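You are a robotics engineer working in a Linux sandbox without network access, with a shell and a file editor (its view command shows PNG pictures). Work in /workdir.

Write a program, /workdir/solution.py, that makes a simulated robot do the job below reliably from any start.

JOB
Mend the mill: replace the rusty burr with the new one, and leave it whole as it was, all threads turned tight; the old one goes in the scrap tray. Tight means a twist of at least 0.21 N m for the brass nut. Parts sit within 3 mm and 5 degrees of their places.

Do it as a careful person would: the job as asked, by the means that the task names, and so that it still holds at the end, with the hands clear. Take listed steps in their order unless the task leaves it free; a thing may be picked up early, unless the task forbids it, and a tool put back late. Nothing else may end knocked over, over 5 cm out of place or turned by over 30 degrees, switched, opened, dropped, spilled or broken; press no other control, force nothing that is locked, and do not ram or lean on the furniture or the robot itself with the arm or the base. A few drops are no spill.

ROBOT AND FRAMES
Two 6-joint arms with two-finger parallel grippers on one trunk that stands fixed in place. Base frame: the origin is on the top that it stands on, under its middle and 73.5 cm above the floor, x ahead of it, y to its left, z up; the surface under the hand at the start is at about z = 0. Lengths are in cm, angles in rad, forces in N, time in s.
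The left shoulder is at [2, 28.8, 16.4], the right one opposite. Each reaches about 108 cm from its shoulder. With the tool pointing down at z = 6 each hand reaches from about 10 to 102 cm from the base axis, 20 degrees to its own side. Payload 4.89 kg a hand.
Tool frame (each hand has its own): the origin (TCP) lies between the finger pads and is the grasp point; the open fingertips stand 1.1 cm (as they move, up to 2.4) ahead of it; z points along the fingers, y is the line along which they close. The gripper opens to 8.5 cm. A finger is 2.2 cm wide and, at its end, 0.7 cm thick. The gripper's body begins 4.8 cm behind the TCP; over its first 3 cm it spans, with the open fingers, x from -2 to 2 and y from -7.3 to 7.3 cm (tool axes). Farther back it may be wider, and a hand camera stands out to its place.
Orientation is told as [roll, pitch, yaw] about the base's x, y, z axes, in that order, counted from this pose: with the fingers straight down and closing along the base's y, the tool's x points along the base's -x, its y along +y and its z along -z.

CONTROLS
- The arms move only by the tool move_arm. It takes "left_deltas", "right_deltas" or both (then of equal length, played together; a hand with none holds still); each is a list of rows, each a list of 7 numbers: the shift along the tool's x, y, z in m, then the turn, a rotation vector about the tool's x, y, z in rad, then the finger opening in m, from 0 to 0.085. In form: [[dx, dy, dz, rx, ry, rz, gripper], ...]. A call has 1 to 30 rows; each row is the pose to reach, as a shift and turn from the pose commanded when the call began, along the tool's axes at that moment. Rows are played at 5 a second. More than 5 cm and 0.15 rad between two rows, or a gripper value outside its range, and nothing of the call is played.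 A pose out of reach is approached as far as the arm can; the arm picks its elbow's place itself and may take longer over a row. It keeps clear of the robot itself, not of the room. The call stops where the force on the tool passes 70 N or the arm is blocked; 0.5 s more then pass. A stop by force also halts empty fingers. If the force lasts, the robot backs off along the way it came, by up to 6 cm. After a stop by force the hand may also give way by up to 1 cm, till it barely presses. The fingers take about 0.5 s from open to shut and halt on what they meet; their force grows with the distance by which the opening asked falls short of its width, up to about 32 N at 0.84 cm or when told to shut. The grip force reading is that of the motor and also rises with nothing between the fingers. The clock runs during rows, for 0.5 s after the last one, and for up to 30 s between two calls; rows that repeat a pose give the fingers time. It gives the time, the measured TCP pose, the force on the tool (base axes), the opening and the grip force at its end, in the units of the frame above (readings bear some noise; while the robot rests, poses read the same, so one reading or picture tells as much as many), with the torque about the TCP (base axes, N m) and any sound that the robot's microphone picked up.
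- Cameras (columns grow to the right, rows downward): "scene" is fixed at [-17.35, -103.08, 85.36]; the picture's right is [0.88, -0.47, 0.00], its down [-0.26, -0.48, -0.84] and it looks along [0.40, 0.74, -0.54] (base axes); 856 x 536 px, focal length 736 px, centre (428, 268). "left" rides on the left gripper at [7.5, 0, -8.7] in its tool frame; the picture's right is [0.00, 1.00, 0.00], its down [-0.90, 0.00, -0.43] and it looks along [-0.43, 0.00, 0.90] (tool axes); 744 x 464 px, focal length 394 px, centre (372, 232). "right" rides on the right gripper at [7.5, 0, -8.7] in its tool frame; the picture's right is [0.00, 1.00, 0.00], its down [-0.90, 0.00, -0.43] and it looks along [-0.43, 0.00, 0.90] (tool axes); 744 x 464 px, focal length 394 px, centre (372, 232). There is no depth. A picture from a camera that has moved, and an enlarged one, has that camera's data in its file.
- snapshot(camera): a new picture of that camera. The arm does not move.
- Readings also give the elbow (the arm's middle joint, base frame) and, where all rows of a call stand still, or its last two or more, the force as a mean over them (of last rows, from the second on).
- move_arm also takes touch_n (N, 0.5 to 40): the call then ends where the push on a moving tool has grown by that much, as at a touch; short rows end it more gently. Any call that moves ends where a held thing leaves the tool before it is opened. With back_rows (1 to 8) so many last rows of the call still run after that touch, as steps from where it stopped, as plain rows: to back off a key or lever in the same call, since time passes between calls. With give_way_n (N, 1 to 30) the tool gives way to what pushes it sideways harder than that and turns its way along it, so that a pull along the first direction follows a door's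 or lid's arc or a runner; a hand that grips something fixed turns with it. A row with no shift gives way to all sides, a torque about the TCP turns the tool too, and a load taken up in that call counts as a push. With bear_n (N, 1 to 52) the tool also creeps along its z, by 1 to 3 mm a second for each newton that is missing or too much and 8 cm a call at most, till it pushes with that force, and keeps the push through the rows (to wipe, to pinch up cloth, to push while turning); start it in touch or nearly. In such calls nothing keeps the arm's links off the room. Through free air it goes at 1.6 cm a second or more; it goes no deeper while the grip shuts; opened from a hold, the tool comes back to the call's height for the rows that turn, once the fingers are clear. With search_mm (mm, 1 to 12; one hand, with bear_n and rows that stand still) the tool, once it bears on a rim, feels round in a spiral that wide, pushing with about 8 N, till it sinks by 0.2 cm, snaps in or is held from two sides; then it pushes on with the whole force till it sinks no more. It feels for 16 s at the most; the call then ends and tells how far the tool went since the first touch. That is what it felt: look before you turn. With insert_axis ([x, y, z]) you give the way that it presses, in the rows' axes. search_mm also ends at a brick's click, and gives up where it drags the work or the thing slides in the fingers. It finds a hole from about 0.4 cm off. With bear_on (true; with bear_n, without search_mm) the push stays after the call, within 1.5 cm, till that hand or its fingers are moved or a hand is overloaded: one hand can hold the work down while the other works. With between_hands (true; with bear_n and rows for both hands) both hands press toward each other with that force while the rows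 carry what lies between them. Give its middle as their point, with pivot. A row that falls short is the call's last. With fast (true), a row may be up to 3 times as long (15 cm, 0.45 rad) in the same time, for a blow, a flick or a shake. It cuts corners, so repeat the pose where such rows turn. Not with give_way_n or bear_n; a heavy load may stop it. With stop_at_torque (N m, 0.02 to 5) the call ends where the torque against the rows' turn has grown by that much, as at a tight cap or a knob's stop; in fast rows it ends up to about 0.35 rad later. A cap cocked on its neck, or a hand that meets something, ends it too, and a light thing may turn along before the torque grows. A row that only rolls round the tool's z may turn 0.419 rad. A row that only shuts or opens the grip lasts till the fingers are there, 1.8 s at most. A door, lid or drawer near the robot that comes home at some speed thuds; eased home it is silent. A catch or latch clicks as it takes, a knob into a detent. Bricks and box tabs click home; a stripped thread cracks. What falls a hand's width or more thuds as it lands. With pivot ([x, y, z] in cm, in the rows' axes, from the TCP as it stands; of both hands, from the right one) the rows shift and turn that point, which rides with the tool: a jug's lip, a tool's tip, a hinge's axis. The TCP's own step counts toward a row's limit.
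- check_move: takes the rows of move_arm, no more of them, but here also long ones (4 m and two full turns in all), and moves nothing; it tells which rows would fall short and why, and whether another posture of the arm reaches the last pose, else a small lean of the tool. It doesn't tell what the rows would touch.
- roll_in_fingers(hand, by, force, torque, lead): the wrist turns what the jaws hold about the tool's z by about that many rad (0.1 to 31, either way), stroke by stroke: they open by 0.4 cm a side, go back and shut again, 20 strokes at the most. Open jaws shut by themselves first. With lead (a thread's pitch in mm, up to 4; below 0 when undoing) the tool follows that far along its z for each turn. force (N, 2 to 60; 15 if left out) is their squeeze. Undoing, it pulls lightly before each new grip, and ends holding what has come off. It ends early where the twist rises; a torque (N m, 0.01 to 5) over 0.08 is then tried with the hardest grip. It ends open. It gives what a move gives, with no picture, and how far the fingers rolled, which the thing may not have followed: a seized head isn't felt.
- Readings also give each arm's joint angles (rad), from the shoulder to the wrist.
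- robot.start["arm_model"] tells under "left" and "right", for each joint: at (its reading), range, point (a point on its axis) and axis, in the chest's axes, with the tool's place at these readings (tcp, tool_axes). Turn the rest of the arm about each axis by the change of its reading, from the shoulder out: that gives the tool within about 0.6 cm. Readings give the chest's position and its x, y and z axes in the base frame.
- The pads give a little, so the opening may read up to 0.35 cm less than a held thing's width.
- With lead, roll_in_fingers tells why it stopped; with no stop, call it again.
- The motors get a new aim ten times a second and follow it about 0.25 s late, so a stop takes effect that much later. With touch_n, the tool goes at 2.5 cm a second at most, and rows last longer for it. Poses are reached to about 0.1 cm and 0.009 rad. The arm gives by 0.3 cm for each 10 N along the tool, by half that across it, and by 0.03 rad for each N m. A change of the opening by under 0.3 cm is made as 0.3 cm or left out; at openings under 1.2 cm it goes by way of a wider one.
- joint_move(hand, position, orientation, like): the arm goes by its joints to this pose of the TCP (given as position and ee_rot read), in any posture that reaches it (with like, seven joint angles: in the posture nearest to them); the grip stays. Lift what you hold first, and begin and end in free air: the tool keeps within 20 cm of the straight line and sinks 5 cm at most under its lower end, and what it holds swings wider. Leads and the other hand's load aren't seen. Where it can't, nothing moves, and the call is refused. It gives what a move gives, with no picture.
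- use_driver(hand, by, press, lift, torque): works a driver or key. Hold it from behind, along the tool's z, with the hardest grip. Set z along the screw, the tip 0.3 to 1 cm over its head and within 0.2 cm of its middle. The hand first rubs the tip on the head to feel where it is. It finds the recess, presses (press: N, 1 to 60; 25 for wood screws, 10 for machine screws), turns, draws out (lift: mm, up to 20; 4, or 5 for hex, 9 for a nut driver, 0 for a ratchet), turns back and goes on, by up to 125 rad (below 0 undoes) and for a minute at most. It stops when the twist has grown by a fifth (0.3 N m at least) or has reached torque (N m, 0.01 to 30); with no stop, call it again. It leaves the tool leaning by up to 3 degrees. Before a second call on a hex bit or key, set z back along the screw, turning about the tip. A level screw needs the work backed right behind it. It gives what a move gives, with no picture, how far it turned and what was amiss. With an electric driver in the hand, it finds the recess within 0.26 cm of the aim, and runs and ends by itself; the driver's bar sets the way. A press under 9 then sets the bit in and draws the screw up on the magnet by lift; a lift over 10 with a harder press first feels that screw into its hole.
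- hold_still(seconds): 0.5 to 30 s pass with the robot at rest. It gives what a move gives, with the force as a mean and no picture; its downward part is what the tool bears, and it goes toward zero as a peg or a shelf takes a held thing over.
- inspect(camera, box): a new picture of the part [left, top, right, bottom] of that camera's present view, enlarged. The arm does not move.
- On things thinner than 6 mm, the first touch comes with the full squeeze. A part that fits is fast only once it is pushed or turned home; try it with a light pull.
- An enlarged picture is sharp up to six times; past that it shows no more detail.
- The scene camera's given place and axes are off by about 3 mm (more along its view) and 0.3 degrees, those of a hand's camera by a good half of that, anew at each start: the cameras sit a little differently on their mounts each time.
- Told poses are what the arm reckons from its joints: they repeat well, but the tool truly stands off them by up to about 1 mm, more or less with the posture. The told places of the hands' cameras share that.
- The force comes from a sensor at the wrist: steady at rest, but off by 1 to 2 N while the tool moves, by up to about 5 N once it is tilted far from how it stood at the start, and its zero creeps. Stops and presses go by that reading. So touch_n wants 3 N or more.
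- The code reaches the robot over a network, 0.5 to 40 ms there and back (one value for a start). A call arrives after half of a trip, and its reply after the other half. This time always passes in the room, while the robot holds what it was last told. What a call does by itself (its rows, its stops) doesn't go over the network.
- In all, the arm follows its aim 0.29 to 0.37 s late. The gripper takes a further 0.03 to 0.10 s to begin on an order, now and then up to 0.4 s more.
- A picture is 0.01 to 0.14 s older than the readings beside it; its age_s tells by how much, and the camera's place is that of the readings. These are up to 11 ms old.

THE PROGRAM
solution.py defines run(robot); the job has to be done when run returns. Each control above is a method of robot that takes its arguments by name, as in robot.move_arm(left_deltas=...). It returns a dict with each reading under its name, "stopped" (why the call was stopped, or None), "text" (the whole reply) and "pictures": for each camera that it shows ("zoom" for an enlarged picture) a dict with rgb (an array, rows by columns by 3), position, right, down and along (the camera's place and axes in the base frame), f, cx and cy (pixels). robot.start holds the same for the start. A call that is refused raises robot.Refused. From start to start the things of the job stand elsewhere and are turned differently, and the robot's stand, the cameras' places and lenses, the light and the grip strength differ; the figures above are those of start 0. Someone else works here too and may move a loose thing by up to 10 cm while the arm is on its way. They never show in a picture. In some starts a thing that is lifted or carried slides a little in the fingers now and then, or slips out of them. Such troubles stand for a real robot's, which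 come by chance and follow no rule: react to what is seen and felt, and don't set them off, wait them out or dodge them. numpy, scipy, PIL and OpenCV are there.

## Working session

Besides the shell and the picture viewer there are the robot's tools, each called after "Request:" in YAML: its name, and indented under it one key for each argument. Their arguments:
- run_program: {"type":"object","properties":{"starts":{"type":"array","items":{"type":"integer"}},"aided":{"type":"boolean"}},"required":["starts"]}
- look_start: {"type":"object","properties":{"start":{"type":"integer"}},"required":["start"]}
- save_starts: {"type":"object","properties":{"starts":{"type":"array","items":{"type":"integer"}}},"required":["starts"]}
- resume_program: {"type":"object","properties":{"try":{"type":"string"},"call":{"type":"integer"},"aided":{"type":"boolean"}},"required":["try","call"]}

Start 0 reads:
time: 0.0
left_position: [44.6, 16.16, 43.07]
left_ee_rot: [0.0, -0.002, -0.002]
left_contact_force: [0.0, 0.0, 0.0]
left_torque: [0.0, 0.0, 0.0]
left_gripper_width: 8.53
left_grasp_force: 0.1
left_joint angles: [0.297, -0.091, 0.0, 1.443, 1.354, 1.571, 0.295]
left_elbow: [2.09, 42.51, 58.71]
right_position: [44.66, -16.05, 43.46]
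right_ee_rot: [0.0, 0.002, -0.002]
right_contact_force: [0.0, 0.0, 0.0]
right_torque: [0.0, 0.0, 0.0]
right_gripper_width: 8.53
right_grasp_force: 0.1
right_joint angles: [0.298, -0.082, 0.0, 1.422, 1.339, 1.571, 0.3]
right_elbow: [2.4, -42.41, 58.8]
chest position: [0.01, 0.0, 16.41]
chest axes: [[1.0, -0.0002, 0.0], [0.0002, 1.0, 0.0], [0.0, 0.0, 1.0]]
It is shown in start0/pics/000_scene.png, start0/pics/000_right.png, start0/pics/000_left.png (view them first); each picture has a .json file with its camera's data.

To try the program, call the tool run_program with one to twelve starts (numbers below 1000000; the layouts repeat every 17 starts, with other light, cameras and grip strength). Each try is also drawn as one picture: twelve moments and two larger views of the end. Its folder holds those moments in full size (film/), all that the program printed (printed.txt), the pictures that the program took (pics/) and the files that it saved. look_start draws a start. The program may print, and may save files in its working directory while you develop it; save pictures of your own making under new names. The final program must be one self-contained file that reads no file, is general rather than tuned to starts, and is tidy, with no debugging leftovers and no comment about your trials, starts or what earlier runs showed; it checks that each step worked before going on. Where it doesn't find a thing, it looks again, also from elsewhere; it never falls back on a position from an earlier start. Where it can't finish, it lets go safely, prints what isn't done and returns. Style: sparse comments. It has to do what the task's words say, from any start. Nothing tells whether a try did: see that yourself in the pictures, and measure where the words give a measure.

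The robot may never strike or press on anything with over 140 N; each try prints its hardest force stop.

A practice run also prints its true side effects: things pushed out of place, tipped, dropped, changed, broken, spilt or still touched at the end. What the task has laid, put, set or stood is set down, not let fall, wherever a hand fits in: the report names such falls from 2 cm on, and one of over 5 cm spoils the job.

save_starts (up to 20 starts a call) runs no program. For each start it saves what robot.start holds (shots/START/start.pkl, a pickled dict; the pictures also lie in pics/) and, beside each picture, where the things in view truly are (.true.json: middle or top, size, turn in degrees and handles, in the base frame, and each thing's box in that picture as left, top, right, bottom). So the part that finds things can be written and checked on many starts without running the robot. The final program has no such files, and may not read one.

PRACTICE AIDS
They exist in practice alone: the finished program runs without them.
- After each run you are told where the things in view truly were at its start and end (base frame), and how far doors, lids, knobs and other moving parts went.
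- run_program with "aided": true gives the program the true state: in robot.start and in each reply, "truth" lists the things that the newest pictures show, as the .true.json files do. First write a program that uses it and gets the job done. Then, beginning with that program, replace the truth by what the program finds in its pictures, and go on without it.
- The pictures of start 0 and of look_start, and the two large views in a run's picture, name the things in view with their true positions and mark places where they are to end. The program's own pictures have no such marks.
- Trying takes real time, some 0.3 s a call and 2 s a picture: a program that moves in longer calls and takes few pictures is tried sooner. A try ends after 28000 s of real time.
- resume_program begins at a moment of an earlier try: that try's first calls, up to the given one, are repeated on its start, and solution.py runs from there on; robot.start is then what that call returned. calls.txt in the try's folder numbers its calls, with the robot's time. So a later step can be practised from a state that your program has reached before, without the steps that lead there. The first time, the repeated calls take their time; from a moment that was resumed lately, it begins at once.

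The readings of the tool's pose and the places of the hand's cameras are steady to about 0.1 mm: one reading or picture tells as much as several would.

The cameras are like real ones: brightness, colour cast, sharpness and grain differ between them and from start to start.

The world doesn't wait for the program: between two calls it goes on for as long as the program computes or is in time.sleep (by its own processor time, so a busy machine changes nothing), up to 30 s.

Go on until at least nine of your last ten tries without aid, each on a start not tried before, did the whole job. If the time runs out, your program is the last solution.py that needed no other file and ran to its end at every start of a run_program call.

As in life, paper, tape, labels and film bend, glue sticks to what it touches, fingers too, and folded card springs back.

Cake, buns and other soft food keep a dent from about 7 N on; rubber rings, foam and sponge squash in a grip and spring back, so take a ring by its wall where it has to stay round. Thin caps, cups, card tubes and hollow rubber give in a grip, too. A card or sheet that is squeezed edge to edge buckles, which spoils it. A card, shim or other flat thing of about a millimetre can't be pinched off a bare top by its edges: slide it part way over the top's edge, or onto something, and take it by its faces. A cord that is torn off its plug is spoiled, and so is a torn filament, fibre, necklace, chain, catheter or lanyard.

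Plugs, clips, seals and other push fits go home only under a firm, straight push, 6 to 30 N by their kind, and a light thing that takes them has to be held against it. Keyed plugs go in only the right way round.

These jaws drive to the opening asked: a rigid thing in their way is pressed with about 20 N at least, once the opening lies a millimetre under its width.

```bash
cd /workdir; ls -laR . | head -50; cat start0/pics/*.json; nproc; free -g; python3 -V; pip list 2>/dev/null
```

```text
.:
total 16
drwxr-xr-x  4 agent agent 4096 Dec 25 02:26 .
drwxr-xr-x 22 root  root  4096 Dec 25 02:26 ..
drwxr-xr-x  2 agent agent 4096 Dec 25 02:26 pics
drwxr-xr-x  3 agent agent 4096 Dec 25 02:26 start0

./pics:
total 8
drwxr-xr-x 2 agent agent 4096 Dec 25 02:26 .
drwxr-xr-x 4 agent agent 4096 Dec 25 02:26 ..

./start0:
total 12
drwxr-xr-x 3 agent agent 4096 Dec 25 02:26 .
drwxr-xr-x 4 agent agent 4096 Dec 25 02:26 ..
drwxr-xr-x 2 agent agent 4096 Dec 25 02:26 pics

./start0/pics:
total 1464
drwxr-xr-x 2 agent agent   4096 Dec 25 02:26 .
drwxr-xr-x 3 agent agent   4096 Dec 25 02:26 ..
-rw-r--r-- 1 agent agent    191 Jan  1  1970 000_left.json
-rw-r--r-- 1 agent agent 405161 Jan  1  1970 000_left.png
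-rw-r--r-- 1 agent agent    188 Jan  1  1970 000_right.json
-rw-r--r-- 1 agent agent 424497 Jan  1  1970 000_right.png
-rw-r--r-- 1 agent agent    196 Jan  1  1970 000_scene.json
-rw-r--r-- 1 agent agent 645238 Jan  1  1970 000_scene.png
{"position": [37.0, 16.16, 51.79], "right": [0.0013, 1.0, 0.0008], "down": [0.9023, -0.0016, 0.4311], "along": [0.4311, 0.0002, -0.9023], "f": 394.3, "cx": 372.0, "cy": 232.0, "age_s": 0.044}{"position": [37.1, -16.0, 52.24], "right": [0.0014, 1.0, 0.001], "down": [0.9042, -0.0016, 0.427], "along": [0.427, 0.0003, -0.9042], "f": 394.3, "cx": 372.0, "cy": 232.0, "age_s": 0.032}{"position": [-17.35, -103.08, 85.36], "right": [0.8816, -0.472, 0.0], "down": [-0.2555, -0.4773, -0.8408], "along": [0.3968, 0.7413, -0.5413], "f": 736.3, "cx": 428.0, "cy": 268.0, "age_s": 0.04}2
               total        used        free      shared  buff/cache   available
Mem:               3           0           3           0           0           3
Swap:              0           0           0
Python 3.13.15
```

View /workdir/start0/pics/000_scene.png

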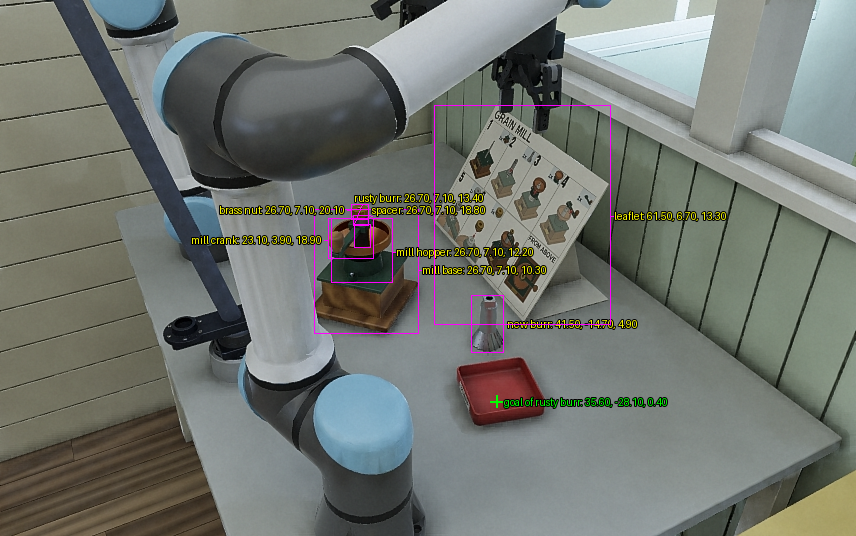

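View /workdir/start0/pics/000_right.png

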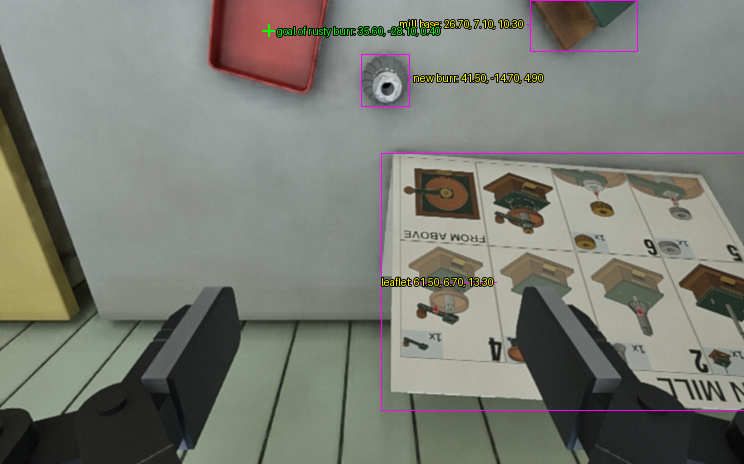

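View /workdir/start0/pics/000_left.png

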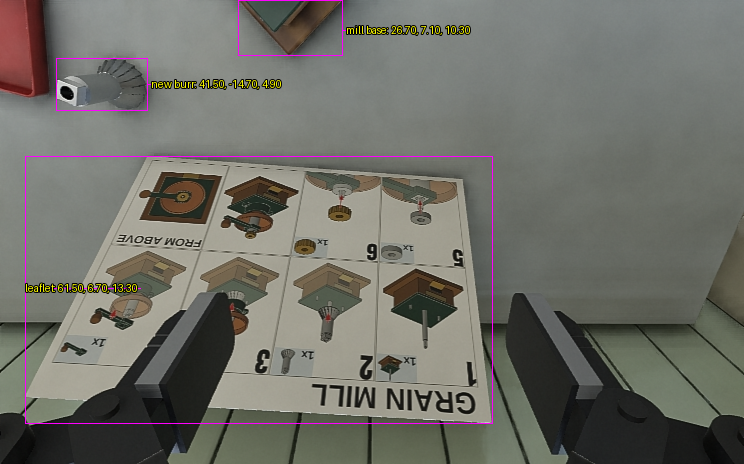

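Request:
save_starts:
  starts: [0,1,2,3,4,5,6,7,8,9,10,11,12,13,14,15,16]

```text
shots/0: start.pkl, pics/000_scene.true.json, pics/000_right.true.json, pics/000_left.true.json
shots/1: start.pkl, pics/000_scene.true.json, pics/000_right.true.json, pics/000_left.true.json
shots/2: start.pkl, pics/000_scene.true.json, pics/000_right.true.json, pics/000_left.true.json
shots/3: start.pkl, pics/000_scene.true.json, pics/000_right.true.json, pics/000_left.true.json
shots/4: start.pkl, pics/000_scene.true.json, pics/000_right.true.json, pics/000_left.true.json
shots/5: start.pkl, pics/000_scene.true.json, pics/000_right.true.json, pics/000_left.true.json
shots/6: start.pkl, pics/000_scene.true.json, pics/000_right.true.json, pics/000_left.true.json
shots/7: start.pkl, pics/000_scene.true.json, pics/000_right.true.json, pics/000_left.true.json
shots/8: start.pkl, pics/000_scene.true.json, pics/000_right.true.json, pics/000_left.true.json
shots/9: start.pkl, pics/000_scene.true.json, pics/000_right.true.json, pics/000_left.true.json
shots/10: start.pkl, pics/000_scene.true.json, pics/000_right.true.json, pics/000_left.true.json
shots/11: start.pkl, pics/000_scene.true.json, pics/000_right.true.json, pics/000_left.true.json
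shots/12: start.pkl, pics/000_scene.true.json, pics/000_right.true.json, pics/000_left.true.json
shots/13: start.pkl, pics/000_scene.true.json, pics/000_right.true.json, pics/000_left.true.json
shots/14: start.pkl, pics/000_scene.true.json, pics/000_right.true.json, pics/000_left.true.json
shots/15: start.pkl, pics/000_scene.true.json, pics/000_right.true.json, pics/000_left.true.json
shots/16: start.pkl, pics/000_scene.true.json, pics/000_right.true.json, pics/000_left.true.json
```

```bash
cd /workdir; ls shots/0 shots/0/pics; cat shots/0/pics/000_scene.true.json; echo; python3 -c "
import pickle
s=pickle.load(open('shots/0/start.pkl','rb'))
for k,v in s.items():
    if k=='pictures':
        for c,p in v.items(): print(c,{a:(b.shape if a=='rgb' else b) for a,b in p.items()})
    else: print(repr(k),v)
"; python3 -c "import cv2,scipy,numpy,PIL;print(cv2.__version__,scipy.__version__,numpy.__version__,PIL.__version__)"; python3 -c "import matplotlib" ; python3 -c "import sklearn"; python3 -c "import torch"
```

```text
shots/0:
pics
start.pkl

shots/0/pics:
000_left.json
000_left.png
000_left.true.json
000_right.json
000_right.png
000_right.true.json
000_scene.json
000_scene.png
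000_scene.true.json
{"time_s": 0.0, "things": [{"name": "mill base", "centre": [26.7, 7.1, 10.3], "size": [16.4, 16.5, 20.7], "yaw": -138.0, "tilt": 0, "foot_top_z": [0.0, 20.7], "box": [314, 209, 418, 333]}, {"name": "new burr", "centre": [41.5, -14.7, 4.9], "size": [6.1, 6.1, 9.8], "yaw": 68.0, "tilt": 0, "foot_top_z": [0.0, 9.8], "box": [471, 295, 503, 352]}, {"name": "mill hopper", "centre": [26.7, 7.1, 12.2], "size": [11.6, 11.3, 7.4], "yaw": -138.0, "tilt": 0, "foot_top_z": [8.5, 15.9], "box": [331, 218, 392, 282]}, {"name": "mill crank", "centre": [23.1, 3.9, 18.9], "size": [12.9, 3.4, 4.2], "yaw": -138.0, "tilt": 1, "foot_top_z": [16.7, 21.2], "box": [328, 218, 373, 258]}, {"name": "spacer", "centre": [26.7, 7.1, 18.8], "size": [2.9, 2.7, 0.9], "yaw": -138.0, "tilt": 0, "foot_top_z": [18.4, 19.3], "box": [353, 215, 368, 225]}, {"name": "brass nut", "centre": [26.7, 7.1, 20.1], "size": [3.2, 3.0, 1.7], "yaw": -138.0, "tilt": 0, "foot_top_z": [19.3, 21.0], "box": [351, 204, 368, 219]}, {"name": "rusty burr", "centre": [26.7, 7.1, 13.4], "size": [6.1, 6.1, 9.8], "yaw": -138.0, "tilt": 0, "foot_top_z": [8.5, 18.3], "box": [354, 224, 370, 247]}, {"name": "mill scrap", "top": [35.6, -28.1, 0.4], "size": [11.4, 11.4], "yaw": -105.0}, {"name": "leaflet", "centre": [61.5, 6.7, 13.3], "size": [42.0, 19.3, 26.5], "yaw": -94.0, "tilt": 0, "foot_top_z": [0.0, 26.5], "box": [434, 105, 610, 324]}]}
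'stopped' None
'text' time: 0.0
left_position: [44.6, 16.16, 43.07]
left_ee_rot: [0.0, -0.002, -0.002]
left_contact_force: [0.0, 0.0, 0.0]
left_torque: [0.0, 0.0, 0.0]
left_gripper_width: 8.53
left_grasp_force: 0.1
left_joint angles: [0.297, -0.091, 0.0, 1.443, 1.354, 1.571, 0.295]
left_elbow: [2.09, 42.51, 58.71]
right_position: [44.66, -16.05, 43.46]
right_ee_rot: [0.0, 0.002, -0.002]
right_contact_force: [0.0, 0.0, 0.0]
right_torque: [0.0, 0.0, 0.0]
right_gripper_width: 8.53
right_grasp_force: 0.1
right_joint angles: [0.298, -0.082, 0.0, 1.422, 1.339, 1.571, 0.3]
right_elbow: [2.4, -42.41, 58.8]
chest position: [0.01, 0.0, 16.41]
chest axes: [[1.0, -0.0002, 0.0], [0.0002, 1.0, 0.0], [0.0, 0.0, 1.0]]
'time' 0.0
'left_position' [44.6, 16.16, 43.07]
'left_ee_rot' [0.0, -0.002, -0.002]
'left_contact_force' [0.0, 0.0, 0.0]
'left_torque' [0.0, 0.0, 0.0]
'left_gripper_width' 8.53
'left_grasp_force' 0.1
'left_joint angles' [0.297, -0.091, 0.0, 1.443, 1.354, 1.571, 0.295]
'left_elbow' [2.09, 42.51, 58.71]
'right_position' [44.66, -16.05, 43.46]
'right_ee_rot' [0.0, 0.002, -0.002]
'right_contact_force' [0.0, 0.0, 0.0]
'right_torque' [0.0, 0.0, 0.0]
'right_gripper_width' 8.53
'right_grasp_force' 0.1
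'right_joint angles' [0.298, -0.082, 0.0, 1.422, 1.339, 1.571, 0.3]
'right_elbow' [2.4, -42.41, 58.8]
'chest position' [0.01, 0.0, 16.41]
'chest axes' [[1.0, -0.0002, 0.0], [0.0002, 1.0, 0.0], [0.0, 0.0, 1.0]]
scene {'position': array([ -17.35, -103.08,   85.36]), 'right': array([ 0.8816, -0.472 ,  0.    ]), 'down': array([-0.2555, -0.4773, -0.8408]), 'along': array([ 0.3968,  0.7413, -0.5413]), 'f': 736.3, 'cx': 428.0, 'cy': 268.0, 'age_s': 0.04, 'rgb': (536, 856, 3)}
right {'position': array([ 37.1 , -16.  ,  52.24]), 'right': array([0.0014, 1.    , 0.001 ]), 'down': array([ 0.9042, -0.0016,  0.427 ]), 'along': array([ 4.270e-01,  3.000e-04, -9.042e-01]), 'f': 394.3, 'cx': 372.0, 'cy': 232.0, 'age_s': 0.032, 'rgb': (464, 744, 3)}
left {'position': array([37.  , 16.16, 51.79]), 'right': array([1.3e-03, 1.0e+00, 8.0e-04]), 'down': array([ 0.9023, -0.0016,  0.4311]), 'along': array([ 4.311e-01,  2.000e-04, -9.023e-01]), 'f': 394.3, 'cx': 372.0, 'cy': 232.0, 'age_s': 0.044, 'rgb': (464, 744, 3)}
'arm_model' {'left': {'at': [0.29671, -0.09128, 0.0, 1.44304, 1.35403, 1.57097, 0.29531], 'range': [[-2.96706, 2.96706], [-1.65806, 1.95477], [0.0, 0.0], [0.03491, 2.86234], [-1.15192, 4.76475], [-2.96706, 2.96706], [-3.05433, 3.05433]], 'point': [[6.0, 42.0, 0.0], [1.96, 28.8, 0.0], [1.96, 28.8, 0.0], [2.09, 42.46, 42.33], [38.68, 31.27, 50.84], [34.97, 19.13, 50.84], [44.55, 16.2, 40.86]], 'axis': [[0.0, 0.0, -1.0], [0.2924, 0.9563, 0.0], [0.0, 0.0, 0.0], [0.2924, 0.9563, 0.0], [-0.2924, -0.9563, 0.0], [0.9563, -0.2924, 0.0022], [-0.0021, 0.0005, 1.0]], 'slides': [False, False, False, False, False, False, False], 'tcp': [44.58, 16.19, 26.66], 'tool_axes': [[-1.0, 0.0014, -0.0021], [0.0014, 1.0, -0.0005], [0.0021, -0.0005, -1.0]]}, 'right': {'at': [0.29932, -0.08255, 0.0, 1.42279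, 1.33779, 1.57027, 0.30089], 'range': [[-2.96706, 2.96706], [-1.65806, 1.95477], [0.0, 0.0], [0.03491, 2.86234], [-1.15192, 4.76475], [-2.96706, 2.96706], [-3.05433, 3.05433]], 'point': [[6.0, -42.0, 0.0], [1.93, -28.81, 0.0], [1.93, -28.81, 0.0], [2.45, -42.36, 42.36], [38.91, -31.11, 51.32], [35.17, -18.98, 51.32], [44.7, -16.03, 41.29]], 'axis': [[0.0, 0.0, 1.0], [-0.2949, 0.9555, 0.0], [0.0, 0.0, 0.0], [-0.2949, 0.9555, 0.0], [0.2949, -0.9555, 0.0], [-0.9555, -0.2949, 0.0024], [-0.0025, -0.0002, -1.0]], 'slides': [False, False, False, False, False, False, False], 'tcp': [44.66, -16.03, 27.09], 'tool_axes': [[-1.0, 0.0017, 0.0025], [0.0017, 1.0, -0.0002], [-0.0025, -0.0002, -1.0]]}}
4.12.0 1.16.1 2.3.5 12.3.0Traceback (most recent call last):
  File "<string>", line 1, in <module>
    import matplotlib
ModuleNotFoundError: No module named 'matplotlib'
Traceback (most recent call last):
  File "<string>", line 1, in <module>
    import sklearn
ModuleNotFoundError: No module named 'sklearn'
Traceback (most recent call last):
  File "<string>", line 1, in <module>
    import torch
ModuleNotFoundError: No module named 'torch'
```

```bash
cd /workdir; python3 -c "
from PIL import Image
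for k in range(3):
    W=Image.new('RGB',(856*2,536*3))
    for i in range(6):
        n=k*6+i
        if n>16: break
        W.paste(Image.open(f'shots/{n}/pics/000_scene.png'),((i%2)*856,(i//2)*536))
    W.save(f'pics/m{k}.png')
"
```

```text
(no output)
```

View /workdir/pics/m0.png

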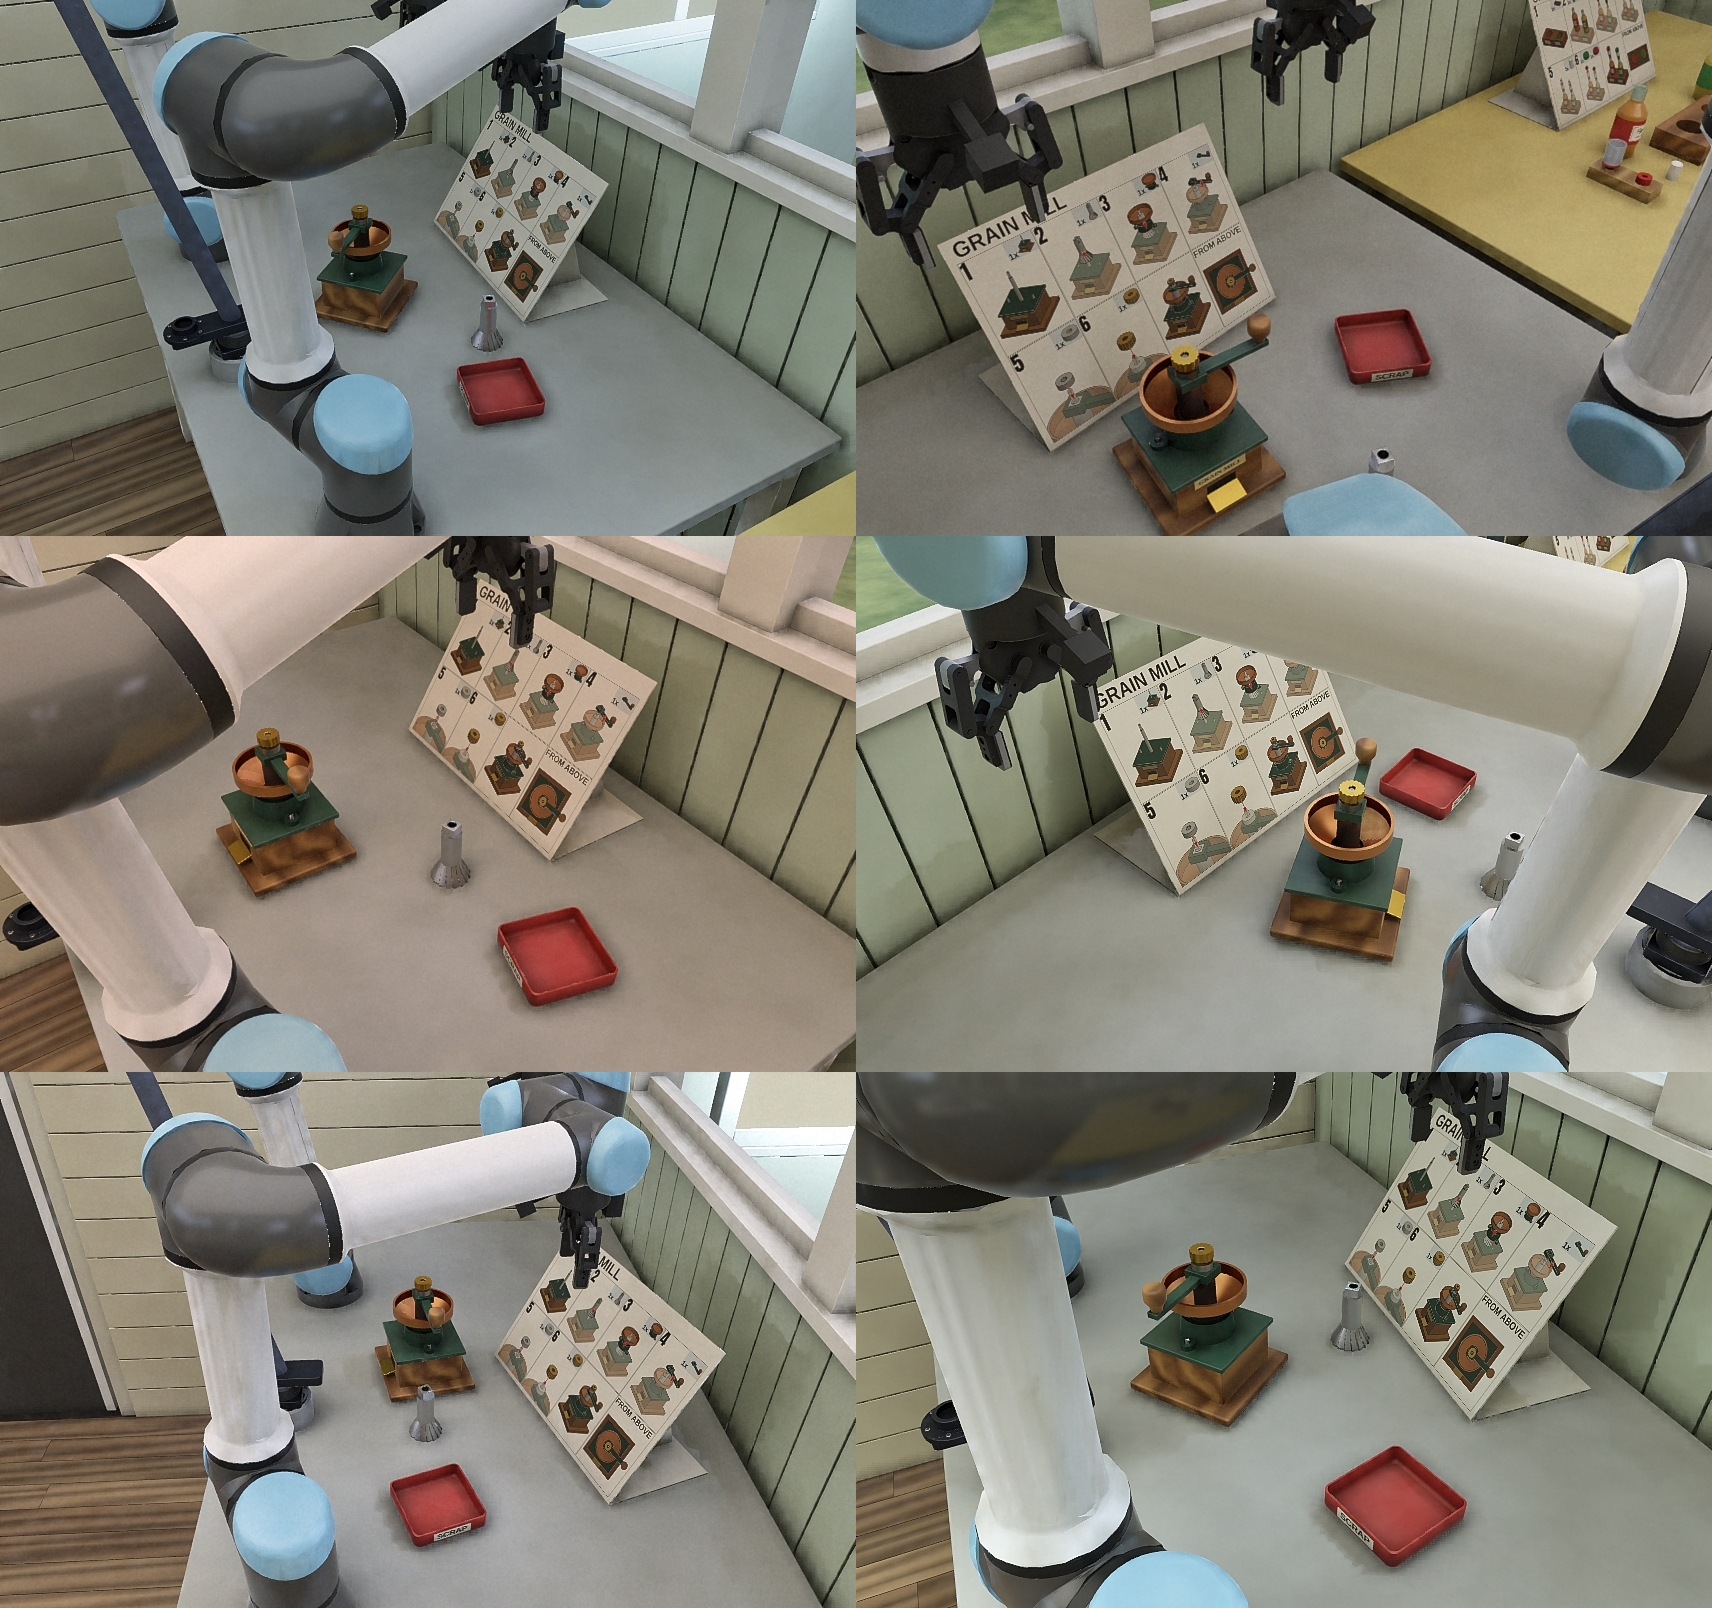

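```bash
cd /workdir; python3 -c "
import json,pickle
for n in range(17):
    T={}
    for c in ['scene','left','right']:
        for t in json.load(open(f'shots/{n}/pics/000_{c}.true.json'))['things']: T[t['name']]=t
    s=pickle.load(open(f'shots/{n}/start.pkl','rb'))
    print(n,s['left_position'],s['right_position'],s['left_ee_rot'],s['pictures']['scene']['position'],s['pictures']['left']['f'],s['pictures']['right']['f'])
    for k,t in T.items(): print('    ',k,t.get('centre',t.get('top')),t['size'],t['yaw'],t.get('foot_top_z'))
"
```

```text
0 [44.6, 16.16, 43.07] [44.66, -16.05, 43.46] [0.0, -0.002, -0.002] [ -17.35 -103.08   85.36] 394.3 394.3
     mill base [26.7, 7.1, 10.3] [16.4, 16.5, 20.7] -138.0 [0.0, 20.7]
     new burr [41.5, -14.7, 4.9] [6.1, 6.1, 9.8] 68.0 [0.0, 9.8]
     mill hopper [26.7, 7.1, 12.2] [11.6, 11.3, 7.4] -138.0 [8.5, 15.9]
     mill crank [23.1, 3.9, 18.9] [12.9, 3.4, 4.2] -138.0 [16.7, 21.2]
     spacer [26.7, 7.1, 18.8] [2.9, 2.7, 0.9] -138.0 [18.4, 19.3]
     brass nut [26.7, 7.1, 20.1] [3.2, 3.0, 1.7] -138.0 [19.3, 21.0]
     rusty burr [26.7, 7.1, 13.4] [6.1, 6.1, 9.8] -138.0 [8.5, 18.3]
     mill scrap [35.6, -28.1, 0.4] [11.4, 11.4] -105.0 None
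     leaflet [61.5, 6.7, 13.3] [42.0, 19.3, 26.5] -94.0 [0.0, 26.5]
1 [42.03, 22.04, 45.2] [51.75, -21.75, 40.56] [-0.002, 0.0, 0.0] [-9.64 34.58 80.06] 394.3 394.3
     mill base [40.4, 5.9, 10.3] [16.4, 16.5, 20.7] -95.0 [0.0, 20.7]
     new burr [21.9, -7.7, 4.9] [6.1, 6.1, 9.8] 157.0 [0.0, 9.8]
     mill hopper [40.4, 5.9, 12.2] [11.6, 11.3, 7.4] -95.0 [8.5, 15.9]
     mill crank [39.9, 1.2, 18.9] [12.9, 3.4, 4.2] -95.0 [16.7, 21.2]
     spacer [40.4, 5.9, 18.8] [2.9, 2.7, 0.9] -95.0 [18.4, 19.3]
     brass nut [40.4, 5.9, 20.1] [3.2, 3.0, 1.7] -95.0 [19.3, 21.0]
     rusty burr [40.4, 5.9, 13.4] [6.1, 6.1, 9.8] -95.0 [8.5, 18.3]
     mill scrap [39.2, -26.7, 0.4] [11.4, 11.4] -121.0 None
     leaflet [66.2, -0.7, 13.3] [42.0, 19.3, 26.5] -85.0 [0.0, 26.5]
     scrap tray [39.2, -26.7, 1.4] [12.0, 12.0, 2.8] -121.0 [0.0, 2.8]
2 [51.53, 22.2, 38.33] [42.9, -20.24, 44.06] [0.0, 0.0, 0.0] [ -0.92 -74.92  76.77] 394.3 394.3
     mill base [26.5, 6.7, 10.3] [16.4, 16.5, 20.7] -91.0 [0.0, 20.7]
     new burr [44.4, -12.2, 4.9] [6.1, 6.1, 9.8] 110.0 [0.0, 9.8]
     mill hopper [26.5, 6.7, 12.2] [11.6, 11.3, 7.4] -91.0 [8.5, 15.9]
     mill crank [26.4, 1.9, 18.9] [12.9, 3.4, 4.2] -91.0 [16.7, 21.2]
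     spacer [26.5, 6.7, 18.8] [2.9, 2.7, 0.9] -91.0 [18.4, 19.3]
     brass nut [26.5, 6.7, 20.1] [3.2, 3.0, 1.7] -91.0 [19.3, 21.0]
     rusty burr [26.5, 6.7, 13.4] [6.1, 6.1, 9.8] -91.0 [8.5, 18.3]
     mill scrap [46.6, -33.0, 0.4] [11.4, 11.4] -105.0 None
     leaflet [68.5, 2.4, 13.3] [42.0, 19.3, 26.5] -92.0 [0.0, 26.5]
3 [51.0, 46.91, 40.02] [38.22, -6.97, 42.53] [0.0, 0.0, 0.0] [ 1.64 75.25 76.46] 394.3 394.3
     mill base [38.5, 16.4, 10.3] [16.4, 16.5, 20.7] -66.0 [0.0, 20.7]
     new burr [23.2, -0.8, 4.9] [6.1, 6.1, 9.8] -173.0 [0.0, 9.8]
     mill hopper [38.5, 16.4, 12.2] [11.6, 11.3, 7.4] -66.0 [8.5, 15.9]
     mill crank [40.5, 12.0, 18.9] [12.9, 3.4, 4.2] -66.0 [16.7, 21.2]
     spacer [38.5, 16.4, 18.8] [2.9, 2.7, 0.9] -66.0 [18.4, 19.3]
     brass nut [38.5, 16.4, 20.1] [3.2, 3.0, 1.7] -66.0 [19.3, 21.0]
     rusty burr [38.5, 16.4, 13.4] [6.1, 6.1, 9.8] -66.0 [8.5, 18.3]
     mill scrap [42.6, -13.2, 0.4] [11.4, 11.4] -89.0 None
     scrap tray [42.6, -13.2, 1.4] [12.0, 12.0, 2.8] -89.0 [0.0, 2.8]
4 [47.7, 29.5, 39.49] [46.52, -9.47, 35.82] [-0.002, 0.0, 0.0] [  19.89 -100.98   90.35] 394.3 394.3
     mill base [25.5, 11.5, 10.3] [16.4, 16.5, 20.7] -79.0 [0.0, 20.7]
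     new burr [25.1, -5.4, 4.9] [6.1, 6.1, 9.8] 25.0 [0.0, 9.8]
     mill hopper [25.6, 11.5, 12.2] [11.6, 11.3, 7.4] -79.0 [8.5, 15.9]
     mill crank [26.5, 6.8, 18.9] [12.9, 3.4, 4.2] -79.0 [16.7, 21.2]
     spacer [25.6, 11.5, 18.8] [2.9, 2.7, 0.9] -79.0 [18.4, 19.3]
     brass nut [25.6, 11.5, 20.1] [3.2, 3.0, 1.7] -79.0 [19.3, 21.0]
     rusty burr [25.6, 11.5, 13.4] [6.1, 6.1, 9.8] -79.0 [8.5, 18.3]
     mill scrap [25.9, -23.6, 0.4] [11.4, 11.4] 18.0 None
     leaflet [55.7, -1.5, 13.3] [42.0, 19.3, 26.5] -72.0 [0.0, 26.5]
     scrap tray [25.9, -23.6, 1.4] [12.0, 12.0, 2.8] 18.0 [0.0, 2.8]
5 [47.98, 29.13, 42.7] [46.28, -10.58, 37.72] [0.0, 0.002, 0.002] [  2.05 -70.51  67.64] 394.3 394.3
     mill base [24.8, 7.6, 10.3] [16.4, 16.5, 20.7] -143.0 [0.0, 20.7]
     new burr [46.9, 7.2, 4.9] [6.1, 6.1, 9.8] 46.0 [0.0, 9.8]
     mill hopper [24.8, 7.6, 12.2] [11.6, 11.3, 7.4] -143.0 [8.5, 15.9]
     mill crank [21.0, 4.7, 18.9] [12.9, 3.4, 4.2] -143.0 [16.7, 21.2]
     spacer [24.8, 7.6, 18.8] [2.9, 2.7, 0.9] -143.0 [18.4, 19.3]
     brass nut [24.8, 7.6, 20.1] [3.2, 3.0, 1.7] -143.0 [19.3, 21.0]
     rusty burr [24.8, 7.6, 13.4] [6.1, 6.1, 9.8] -143.0 [8.5, 18.3]
     mill scrap [36.1, -24.2, 0.4] [11.4, 11.4] -77.0 None
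     leaflet [64.1, 4.8, 13.3] [42.0, 19.3, 26.5] -94.0 [0.0, 26.5]
     scrap tray [36.1, -24.2, 1.4] [12.0, 12.0, 2.8] -77.0 [0.0, 2.8]
6 [56.6, 22.58, 35.99] [48.87, -27.55, 42.93] [0.0, 0.0, 0.0] [  12.34 -111.07   69.52] 394.3 394.3
     mill base [43.6, 1.7, 10.3] [16.4, 16.5, 20.7] -125.0 [0.0, 20.7]
     new burr [24.3, -11.9, 4.9] [6.1, 6.1, 9.8] -120.0 [0.0, 9.8]
     mill hopper [43.6, 1.7, 12.2] [11.6, 11.3, 7.4] -125.0 [8.5, 15.9]
     mill crank [40.8, -2.2, 18.9] [12.9, 3.4, 4.2] -125.0 [16.7, 21.2]
     spacer [43.6, 1.7, 18.8] [2.9, 2.7, 0.9] -125.0 [18.4, 19.3]
     brass nut [43.6, 1.7, 20.1] [3.2, 3.0, 1.7] -125.0 [19.3, 21.0]
     rusty burr [43.6, 1.7, 13.4] [6.1, 6.1, 9.8] -125.0 [8.5, 18.3]
     mill scrap [45.9, -26.6, 0.4] [11.4, 11.4] -79.0 None
     leaflet [69.7, 2.4, 13.3] [42.0, 19.3, 26.5] -85.0 [0.0, 26.5]
     scrap tray [45.9, -26.6, 1.4] [12.0, 12.0, 2.8] -79.0 [0.0, 2.8]
7 [42.5, 42.37, 36.76] [55.75, -6.42, 37.95] [0.0, 0.0, 0.0] [-9.69 -0.39 84.42] 394.3 394.3
     mill base [26.5, 14.9, 10.3] [16.4, 16.5, 20.7] -90.0 [0.0, 20.7]
     new burr [28.3, -8.3, 4.9] [6.1, 6.1, 9.8] -170.0 [0.0, 9.8]
     mill hopper [26.5, 14.9, 12.2] [11.6, 11.3, 7.4] -90.0 [8.5, 15.9]
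     mill crank [26.5, 10.1, 18.9] [12.9, 3.4, 4.2] -91.0 [16.7, 21.2]
     spacer [26.5, 14.9, 18.8] [2.9, 2.7, 0.9] -90.0 [18.4, 19.3]
     brass nut [26.5, 14.9, 20.1] [3.2, 3.0, 1.7] -90.0 [19.3, 21.0]
     rusty burr [26.5, 14.9, 13.4] [6.1, 6.1, 9.8] -90.0 [8.5, 18.3]
     mill scrap [42.2, -23.0, 0.4] [11.4, 11.4] -62.0 None
     leaflet [54.6, 16.8, 13.3] [42.0, 19.3, 26.5] -84.0 [0.0, 26.5]
     scrap tray [42.2, -23.0, 1.4] [12.0, 12.0, 2.8] -62.0 [0.0, 2.8]
8 [46.6, 31.29, 37.94] [55.97, -4.62, 38.1] [0.0, -0.002, 0.0] [ 0.38 42.37 90.6 ] 394.3 394.3
     mill base [32.1, 11.9, 10.3] [16.4, 16.5, 20.7] -102.0 [0.0, 20.7]
     new burr [20.9, -10.6, 4.9] [6.1, 6.1, 9.8] -37.0 [0.0, 9.8]
     mill hopper [32.1, 11.9, 12.2] [11.6, 11.3, 7.4] -102.0 [8.5, 15.9]
     mill crank [31.1, 7.2, 18.9] [12.9, 3.4, 4.2] -103.0 [16.7, 21.2]
     spacer [32.1, 11.9, 18.8] [2.9, 2.7, 0.9] -102.0 [18.4, 19.3]
     brass nut [32.1, 11.9, 20.1] [3.2, 3.0, 1.7] -102.0 [19.3, 21.0]
     rusty burr [32.1, 11.9, 13.4] [6.1, 6.1, 9.8] -102.0 [8.5, 18.3]
     mill scrap [35.3, -12.2, 0.4] [11.4, 11.4] 70.0 None
     leaflet [61.6, -3.1, 13.3] [42.0, 19.3, 26.5] -87.0 [0.0, 26.5]
     scrap tray [35.3, -12.2, 1.4] [12.0, 12.0, 2.8] 70.0 [0.0, 2.8]
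9 [56.94, 30.39, 39.76] [53.61, -16.47, 35.49] [0.002, 0.0, -0.002] [-16.82 -99.84  68.35] 394.3 394.3
     mill base [27.2, 0.5, 10.3] [16.4, 16.5, 20.7] -93.0 [0.0, 20.7]
     new burr [34.7, -22.8, 4.9] [6.1, 6.1, 9.8] -56.0 [0.0, 9.8]
     mill hopper [27.3, 0.5, 12.2] [11.6, 11.3, 7.4] -93.0 [8.5, 15.9]
     mill crank [27.0, -4.3, 18.9] [12.9, 3.4, 4.2] -93.0 [16.7, 21.2]
     spacer [27.3, 0.5, 18.8] [2.9, 2.7, 0.9] -93.0 [18.4, 19.3]
     brass nut [27.3, 0.5, 20.1] [3.2, 3.0, 1.7] -93.0 [19.3, 21.0]
     rusty burr [27.3, 0.5, 13.4] [6.1, 6.1, 9.8] -93.0 [8.5, 18.3]
     mill scrap [50.7, -1.3, 0.4] [11.4, 11.4] -151.0 None
     leaflet [71.8, 0.5, 13.3] [42.0, 19.3, 26.5] -91.0 [0.0, 26.5]
     scrap tray [50.7, -1.3, 1.4] [12.0, 12.0, 2.8] -151.0 [0.0, 2.8]
10 [47.97, 44.54, 38.25] [38.19, -7.19, 42.4] [-0.002, 0.002, 0.0] [  5.51 -68.51  72.  ] 394.3 394.3
     mill base [20.5, 11.2, 10.3] [16.4, 16.5, 20.7] -149.0 [0.0, 20.7]
     new burr [44.8, 2.0, 4.9] [6.1, 6.1, 9.8] 57.0 [0.0, 9.8]
     mill hopper [20.5, 11.2, 12.2] [11.6, 11.3, 7.4] -149.0 [8.5, 15.9]
     mill crank [16.4, 8.7, 18.9] [12.9, 3.4, 4.2] -149.0 [16.7, 21.2]
     spacer [20.5, 11.2, 18.8] [2.9, 2.7, 0.9] -149.0 [18.4, 19.3]
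     brass nut [20.5, 11.2, 20.1] [3.2, 3.0, 1.7] -149.0 [19.3, 21.0]
     rusty burr [20.5, 11.2, 13.4] [6.1, 6.1, 9.8] -149.0 [8.5, 18.3]
     mill scrap [37.8, -20.1, 0.4] [11.4, 11.4] -156.0 None
     leaflet [62.7, 19.9, 13.3] [42.0, 19.3, 26.5] -90.0 [0.0, 26.5]
     scrap tray [37.8, -20.1, 1.4] [12.0, 12.0, 2.8] -156.0 [0.0, 2.8]
11 [49.45, 40.25, 35.63] [47.04, -6.11, 43.34] [0.0, -0.002, 0.0] [ -3.86  67.56 116.09] 394.3 394.3
     mill base [41.9, 12.0, 10.3] [16.4, 16.5, 20.7] -133.0 [0.0, 20.7]
     new burr [37.9, -25.9, 4.9] [6.1, 6.1, 9.8] 30.0 [0.0, 9.8]
     mill hopper [41.9, 12.0, 12.2] [11.6, 11.3, 7.4] -133.0 [8.5, 15.9]
     mill crank [38.6, 8.5, 18.9] [12.9, 3.4, 4.2] -134.0 [16.7, 21.2]
     spacer [41.9, 12.0, 18.8] [2.9, 2.7, 0.9] -133.0 [18.4, 19.3]
     brass nut [41.9, 12.0, 20.1] [3.2, 3.0, 1.7] -133.0 [19.3, 21.0]
     rusty burr [41.9, 12.0, 13.4] [6.1, 6.1, 9.8] -133.0 [8.5, 18.3]
     mill scrap [44.3, -9.3, 0.4] [11.4, 11.4] -61.0 None
     scrap tray [44.3, -9.3, 1.4] [12.0, 12.0, 2.8] -61.0 [0.0, 2.8]
     leaflet [66.9, 10.8, 13.3] [42.0, 19.3, 26.5] -86.0 [0.0, 26.5]
12 [45.7, 12.89, 42.79] [54.21, -36.94, 35.05] [0.0, 0.002, -0.002] [ 8.45 62.53 72.99] 394.3 394.3
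     mill base [38.3, -1.7, 10.3] [16.4, 16.5, 20.7] -85.0 [0.0, 20.7]
     new burr [39.0, 21.0, 4.9] [6.1, 6.1, 9.8] -50.0 [0.0, 9.8]
     mill hopper [38.4, -1.7, 12.2] [11.6, 11.3, 7.4] -85.0 [8.5, 15.9]
     mill crank [38.8, -6.4, 18.9] [12.9, 3.4, 4.2] -85.0 [16.7, 21.2]
     spacer [38.4, -1.7, 18.8] [2.9, 2.7, 0.9] -85.0 [18.4, 19.3]
     brass nut [38.4, -1.7, 20.1] [3.2, 3.0, 1.7] -85.0 [19.3, 21.0]
     rusty burr [38.4, -1.7, 13.4] [6.1, 6.1, 9.8] -85.0 [8.5, 18.3]
     mill scrap [49.8, -23.3, 0.4] [11.4, 11.4] -52.0 None
     scrap tray [49.8, -23.3, 1.4] [12.0, 12.0, 2.8] -52.0 [0.0, 2.8]
     leaflet [63.8, 12.7, 13.3] [42.0, 19.3, 26.5] -94.0 [0.0, 26.5]
13 [48.94, 35.92, 39.29] [47.25, -3.94, 42.81] [-0.002, 0.0, 0.0] [ 0.88 71.43 72.42] 394.3 394.3
     mill base [36.7, 14.4, 10.3] [16.4, 16.5, 20.7] -25.0 [0.0, 20.7]
     new burr [20.6, -4.8, 4.9] [6.1, 6.1, 9.8] -133.0 [0.0, 9.8]
     mill hopper [36.7, 14.5, 12.2] [11.6, 11.3, 7.4] -25.0 [8.5, 15.9]
     mill crank [41.0, 12.4, 18.9] [12.9, 3.4, 4.2] -25.0 [16.7, 21.2]
     spacer [36.7, 14.5, 18.8] [2.9, 2.7, 0.9] -25.0 [18.4, 19.3]
     brass nut [36.7, 14.5, 20.1] [3.2, 3.0, 1.7] -25.0 [19.3, 21.0]
     rusty burr [36.7, 14.5, 13.4] [6.1, 6.1, 9.8] -25.0 [8.5, 18.3]
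     mill scrap [34.8, -7.2, 0.4] [11.4, 11.4] 180.0 None
     leaflet [66.1, 3.4, 13.3] [42.0, 19.3, 26.5] -84.0 [0.0, 26.5]
     scrap tray [34.8, -7.2, 1.4] [12.0, 12.0, 2.8] 180.0 [0.0, 2.8]
14 [39.24, 40.17, 40.35] [47.39, -1.85, 41.49] [0.0, -0.002, 0.002] [  8.12 -69.25  54.66] 394.3 394.3
     mill base [41.0, 21.6, 10.3] [16.4, 16.5, 20.7] -151.0 [0.0, 20.7]
     new burr [40.3, -5.7, 4.9] [6.1, 6.1, 9.8] 14.0 [0.0, 9.8]
     mill hopper [41.1, 21.6, 12.2] [11.6, 11.3, 7.4] -151.0 [8.5, 15.9]
     mill crank [36.9, 19.2, 18.9] [12.9, 3.4, 4.2] -151.0 [16.7, 21.2]
     spacer [41.0, 21.6, 18.8] [2.9, 2.7, 0.9] -151.0 [18.4, 19.3]
     brass nut [41.1, 21.6, 20.1] [3.2, 3.0, 1.7] -151.0 [19.3, 21.0]
     rusty burr [41.1, 21.6, 13.4] [6.1, 6.1, 9.8] -151.0 [8.5, 18.3]
     mill scrap [43.6, -19.1, 0.4] [11.4, 11.4] -71.0 None
     leaflet [69.4, 5.2, 13.3] [42.0, 19.3, 26.5] -93.0 [0.0, 26.5]
     scrap tray [43.6, -19.1, 1.4] [12.0, 12.0, 2.8] -71.0 [0.0, 2.8]
15 [48.1, 28.89, 41.13] [46.87, -7.71, 45.01] [0.0, 0.0, 0.0] [ 3.28 63.59 69.87] 394.3 394.3
     mill base [35.9, 12.6, 10.3] [16.4, 16.5, 20.7] -138.0 [0.0, 20.7]
     new burr [15.7, -5.3, 4.9] [6.1, 6.1, 9.8] -15.0 [0.0, 9.8]
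     mill hopper [36.0, 12.6, 12.2] [11.6, 11.3, 7.4] -138.0 [8.5, 15.9]
     mill crank [32.4, 9.4, 18.9] [12.9, 3.4, 4.2] -139.0 [16.7, 21.2]
     spacer [35.9, 12.6, 18.8] [2.9, 2.7, 0.9] -138.0 [18.4, 19.3]
     brass nut [36.0, 12.6, 20.1] [3.2, 3.0, 1.7] -138.0 [19.3, 21.0]
     rusty burr [36.0, 12.6, 13.4] [6.1, 6.1, 9.8] -138.0 [8.5, 18.3]
     mill scrap [30.9, -19.6, 0.4] [11.4, 11.4] -114.0 None
     leaflet [62.9, 6.0, 13.3] [42.0, 19.3, 26.5] -83.0 [0.0, 26.5]
16 [44.55, 34.07, 38.78] [45.95, -11.9, 39.03] [-0.002, -0.004, 0.0] [ 28.88 -78.92  57.09] 394.3 394.3
     mill base [33.2, 8.7, 10.3] [16.4, 16.5, 20.7] -112.0 [0.0, 20.7]
     new burr [38.2, -11.6, 4.9] [6.1, 6.1, 9.8] -48.0 [0.0, 9.8]
     mill hopper [33.2, 8.7, 12.2] [11.6, 11.3, 7.4] -112.0 [8.5, 15.9]
     mill crank [31.4, 4.2, 18.9] [12.9, 3.4, 4.2] -112.0 [16.7, 21.2]
     spacer [33.2, 8.7, 18.8] [2.9, 2.7, 0.9] -112.0 [18.4, 19.3]
     brass nut [33.2, 8.7, 20.1] [3.2, 3.0, 1.7] -112.0 [19.3, 21.0]
     rusty burr [33.2, 8.7, 13.4] [6.1, 6.1, 9.8] -112.0 [8.5, 18.3]
     mill scrap [18.1, -12.7, 0.4] [11.4, 11.4] 67.0 None
     leaflet [67.4, -3.8, 13.3] [42.0, 19.3, 26.5] -80.0 [0.0, 26.5]
```

```bash
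mkdir -p /workdir/dev; cd /workdir; cat > dev/base.py <<'EOF'
import numpy as np, cv2, pickle
from scipy.spatial.transform import Rotation as Rot
R0=np.diag([-1.,1.,-1.])
def rot(rpy): return Rot.from_euler('xyz',rpy).as_matrix()@R0
def down(yaw,pitch=0): return Rot.from_euler('z',yaw).as_matrix()@Rot.from_euler('y',pitch).as_matrix()@R0
class Arm:
    def __init__(s,bot,side): s.bot=bot; s.side=side; s.grip=8.5
    @property
    def p(s): return np.array(s.bot.last[s.side+'_position'])
    @property
    def R(s): return rot(s.bot.last[s.side+'_ee_rot'])
    @property
    def F(s): return np.array(s.bot.last[s.side+'_contact_force'])
    @property
    def T(s): return np.array(s.bot.last[s.side+'_torque'])
    @property
    def w(s): return s.bot.last[s.side+'_gripper_width']
    def go(s,p=None,R=None,grip=None,step=4.0,turn=0.14,hold=0,**kw):
        if grip is not None: s.grip=grip
        p=s.p if p is None else np.array(p,float); R=s.R if R is None else R
        while True:
            d=s.R.T@(p-s.p); r=Rot.from_matrix(s.R.T@R).as_rotvec()
            n=max(1,int(np.ceil(max(np.linalg.norm(d)/step,np.linalg.norm(r)/turn))))
            m=min(n,30-hold)
            rows=[[*(d*k/n/100),*(r*k/n),s.grip/100] for k in range(1,m+1)]
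            rows+= [rows[-1]]*hold
            o=s.bot.call('move_arm',**{s.side+'_deltas':[[float(x) for x in q] for q in rows]},**kw)
            if m==n or o['stopped']: return o
    def snap(s): return s.bot.call('snapshot',camera=s.side)['pictures'][s.side]
class Bot:
    def __init__(s,robot):
        s.robot=robot; s.last=dict(robot.start); s.L=Arm(s,'left'); s.Rr=Arm(s,'right'); s.verbose=True
    def call(s,name,**kw):
        o=getattr(s.robot,name)(**kw); s.last.update(o)
        if s.verbose:
            print('>>',name,{k:v for k,v in kw.items() if 'deltas' not in k},'pics',list(o.get('pictures',{})))
            print('   '+' | '.join(l for l in o['text'].split('\n') if not any(x in l for x in ('chest','elbow'))))
        return o
def truth(o): return {t['name']:t for t in o.get('truth',[])}
EOF
cat > dev/e1.py <<'EOF'
def run(robot):
    b=Bot(robot); A=b.Rr
    print(robot.start.get('truth'))
    print([x for x in dir(robot) if not x.startswith('_')])
    b.L.go([40,45,42])
    # leaflet
    A.go([45,4,36],down(0,-0.5))
    A.go([42,6,26],down(0,-0.5))
    A.snap()
    for box in ([0,0,248,155],[248,0,496,155],[496,0,744,155],[0,155,248,310],[248,155,496,310],[496,155,744,310]):
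        b.call('inspect',camera='right',box=box)
    A.go([42,6,38],down(0))
    A.go([26.7,7.1,36],down(0))
    A.snap()
    A.go([26.7,7.1,26],down(0))
    A.snap()
    b.call('inspect',camera='right',box=[222,100,522,350])
    A.go([32,7.1,30],down(0))
    A.snap()
    b.call('inspect',camera='right',box=[222,0,522,250])
    A.go([26.7,-8,30],down(0))
    A.go([26.7,-8,20],down(1.57,-0.6))
    A.snap()
    A.go([26.7,-8,30],down(0))
    A.go([41.5,-14.7,15],down(0))
    A.snap()
    b.call('inspect',camera='right',box=[222,50,522,350])
EOF
cat dev/base.py dev/e1.py > solution.py
```

```text
(no output)
```

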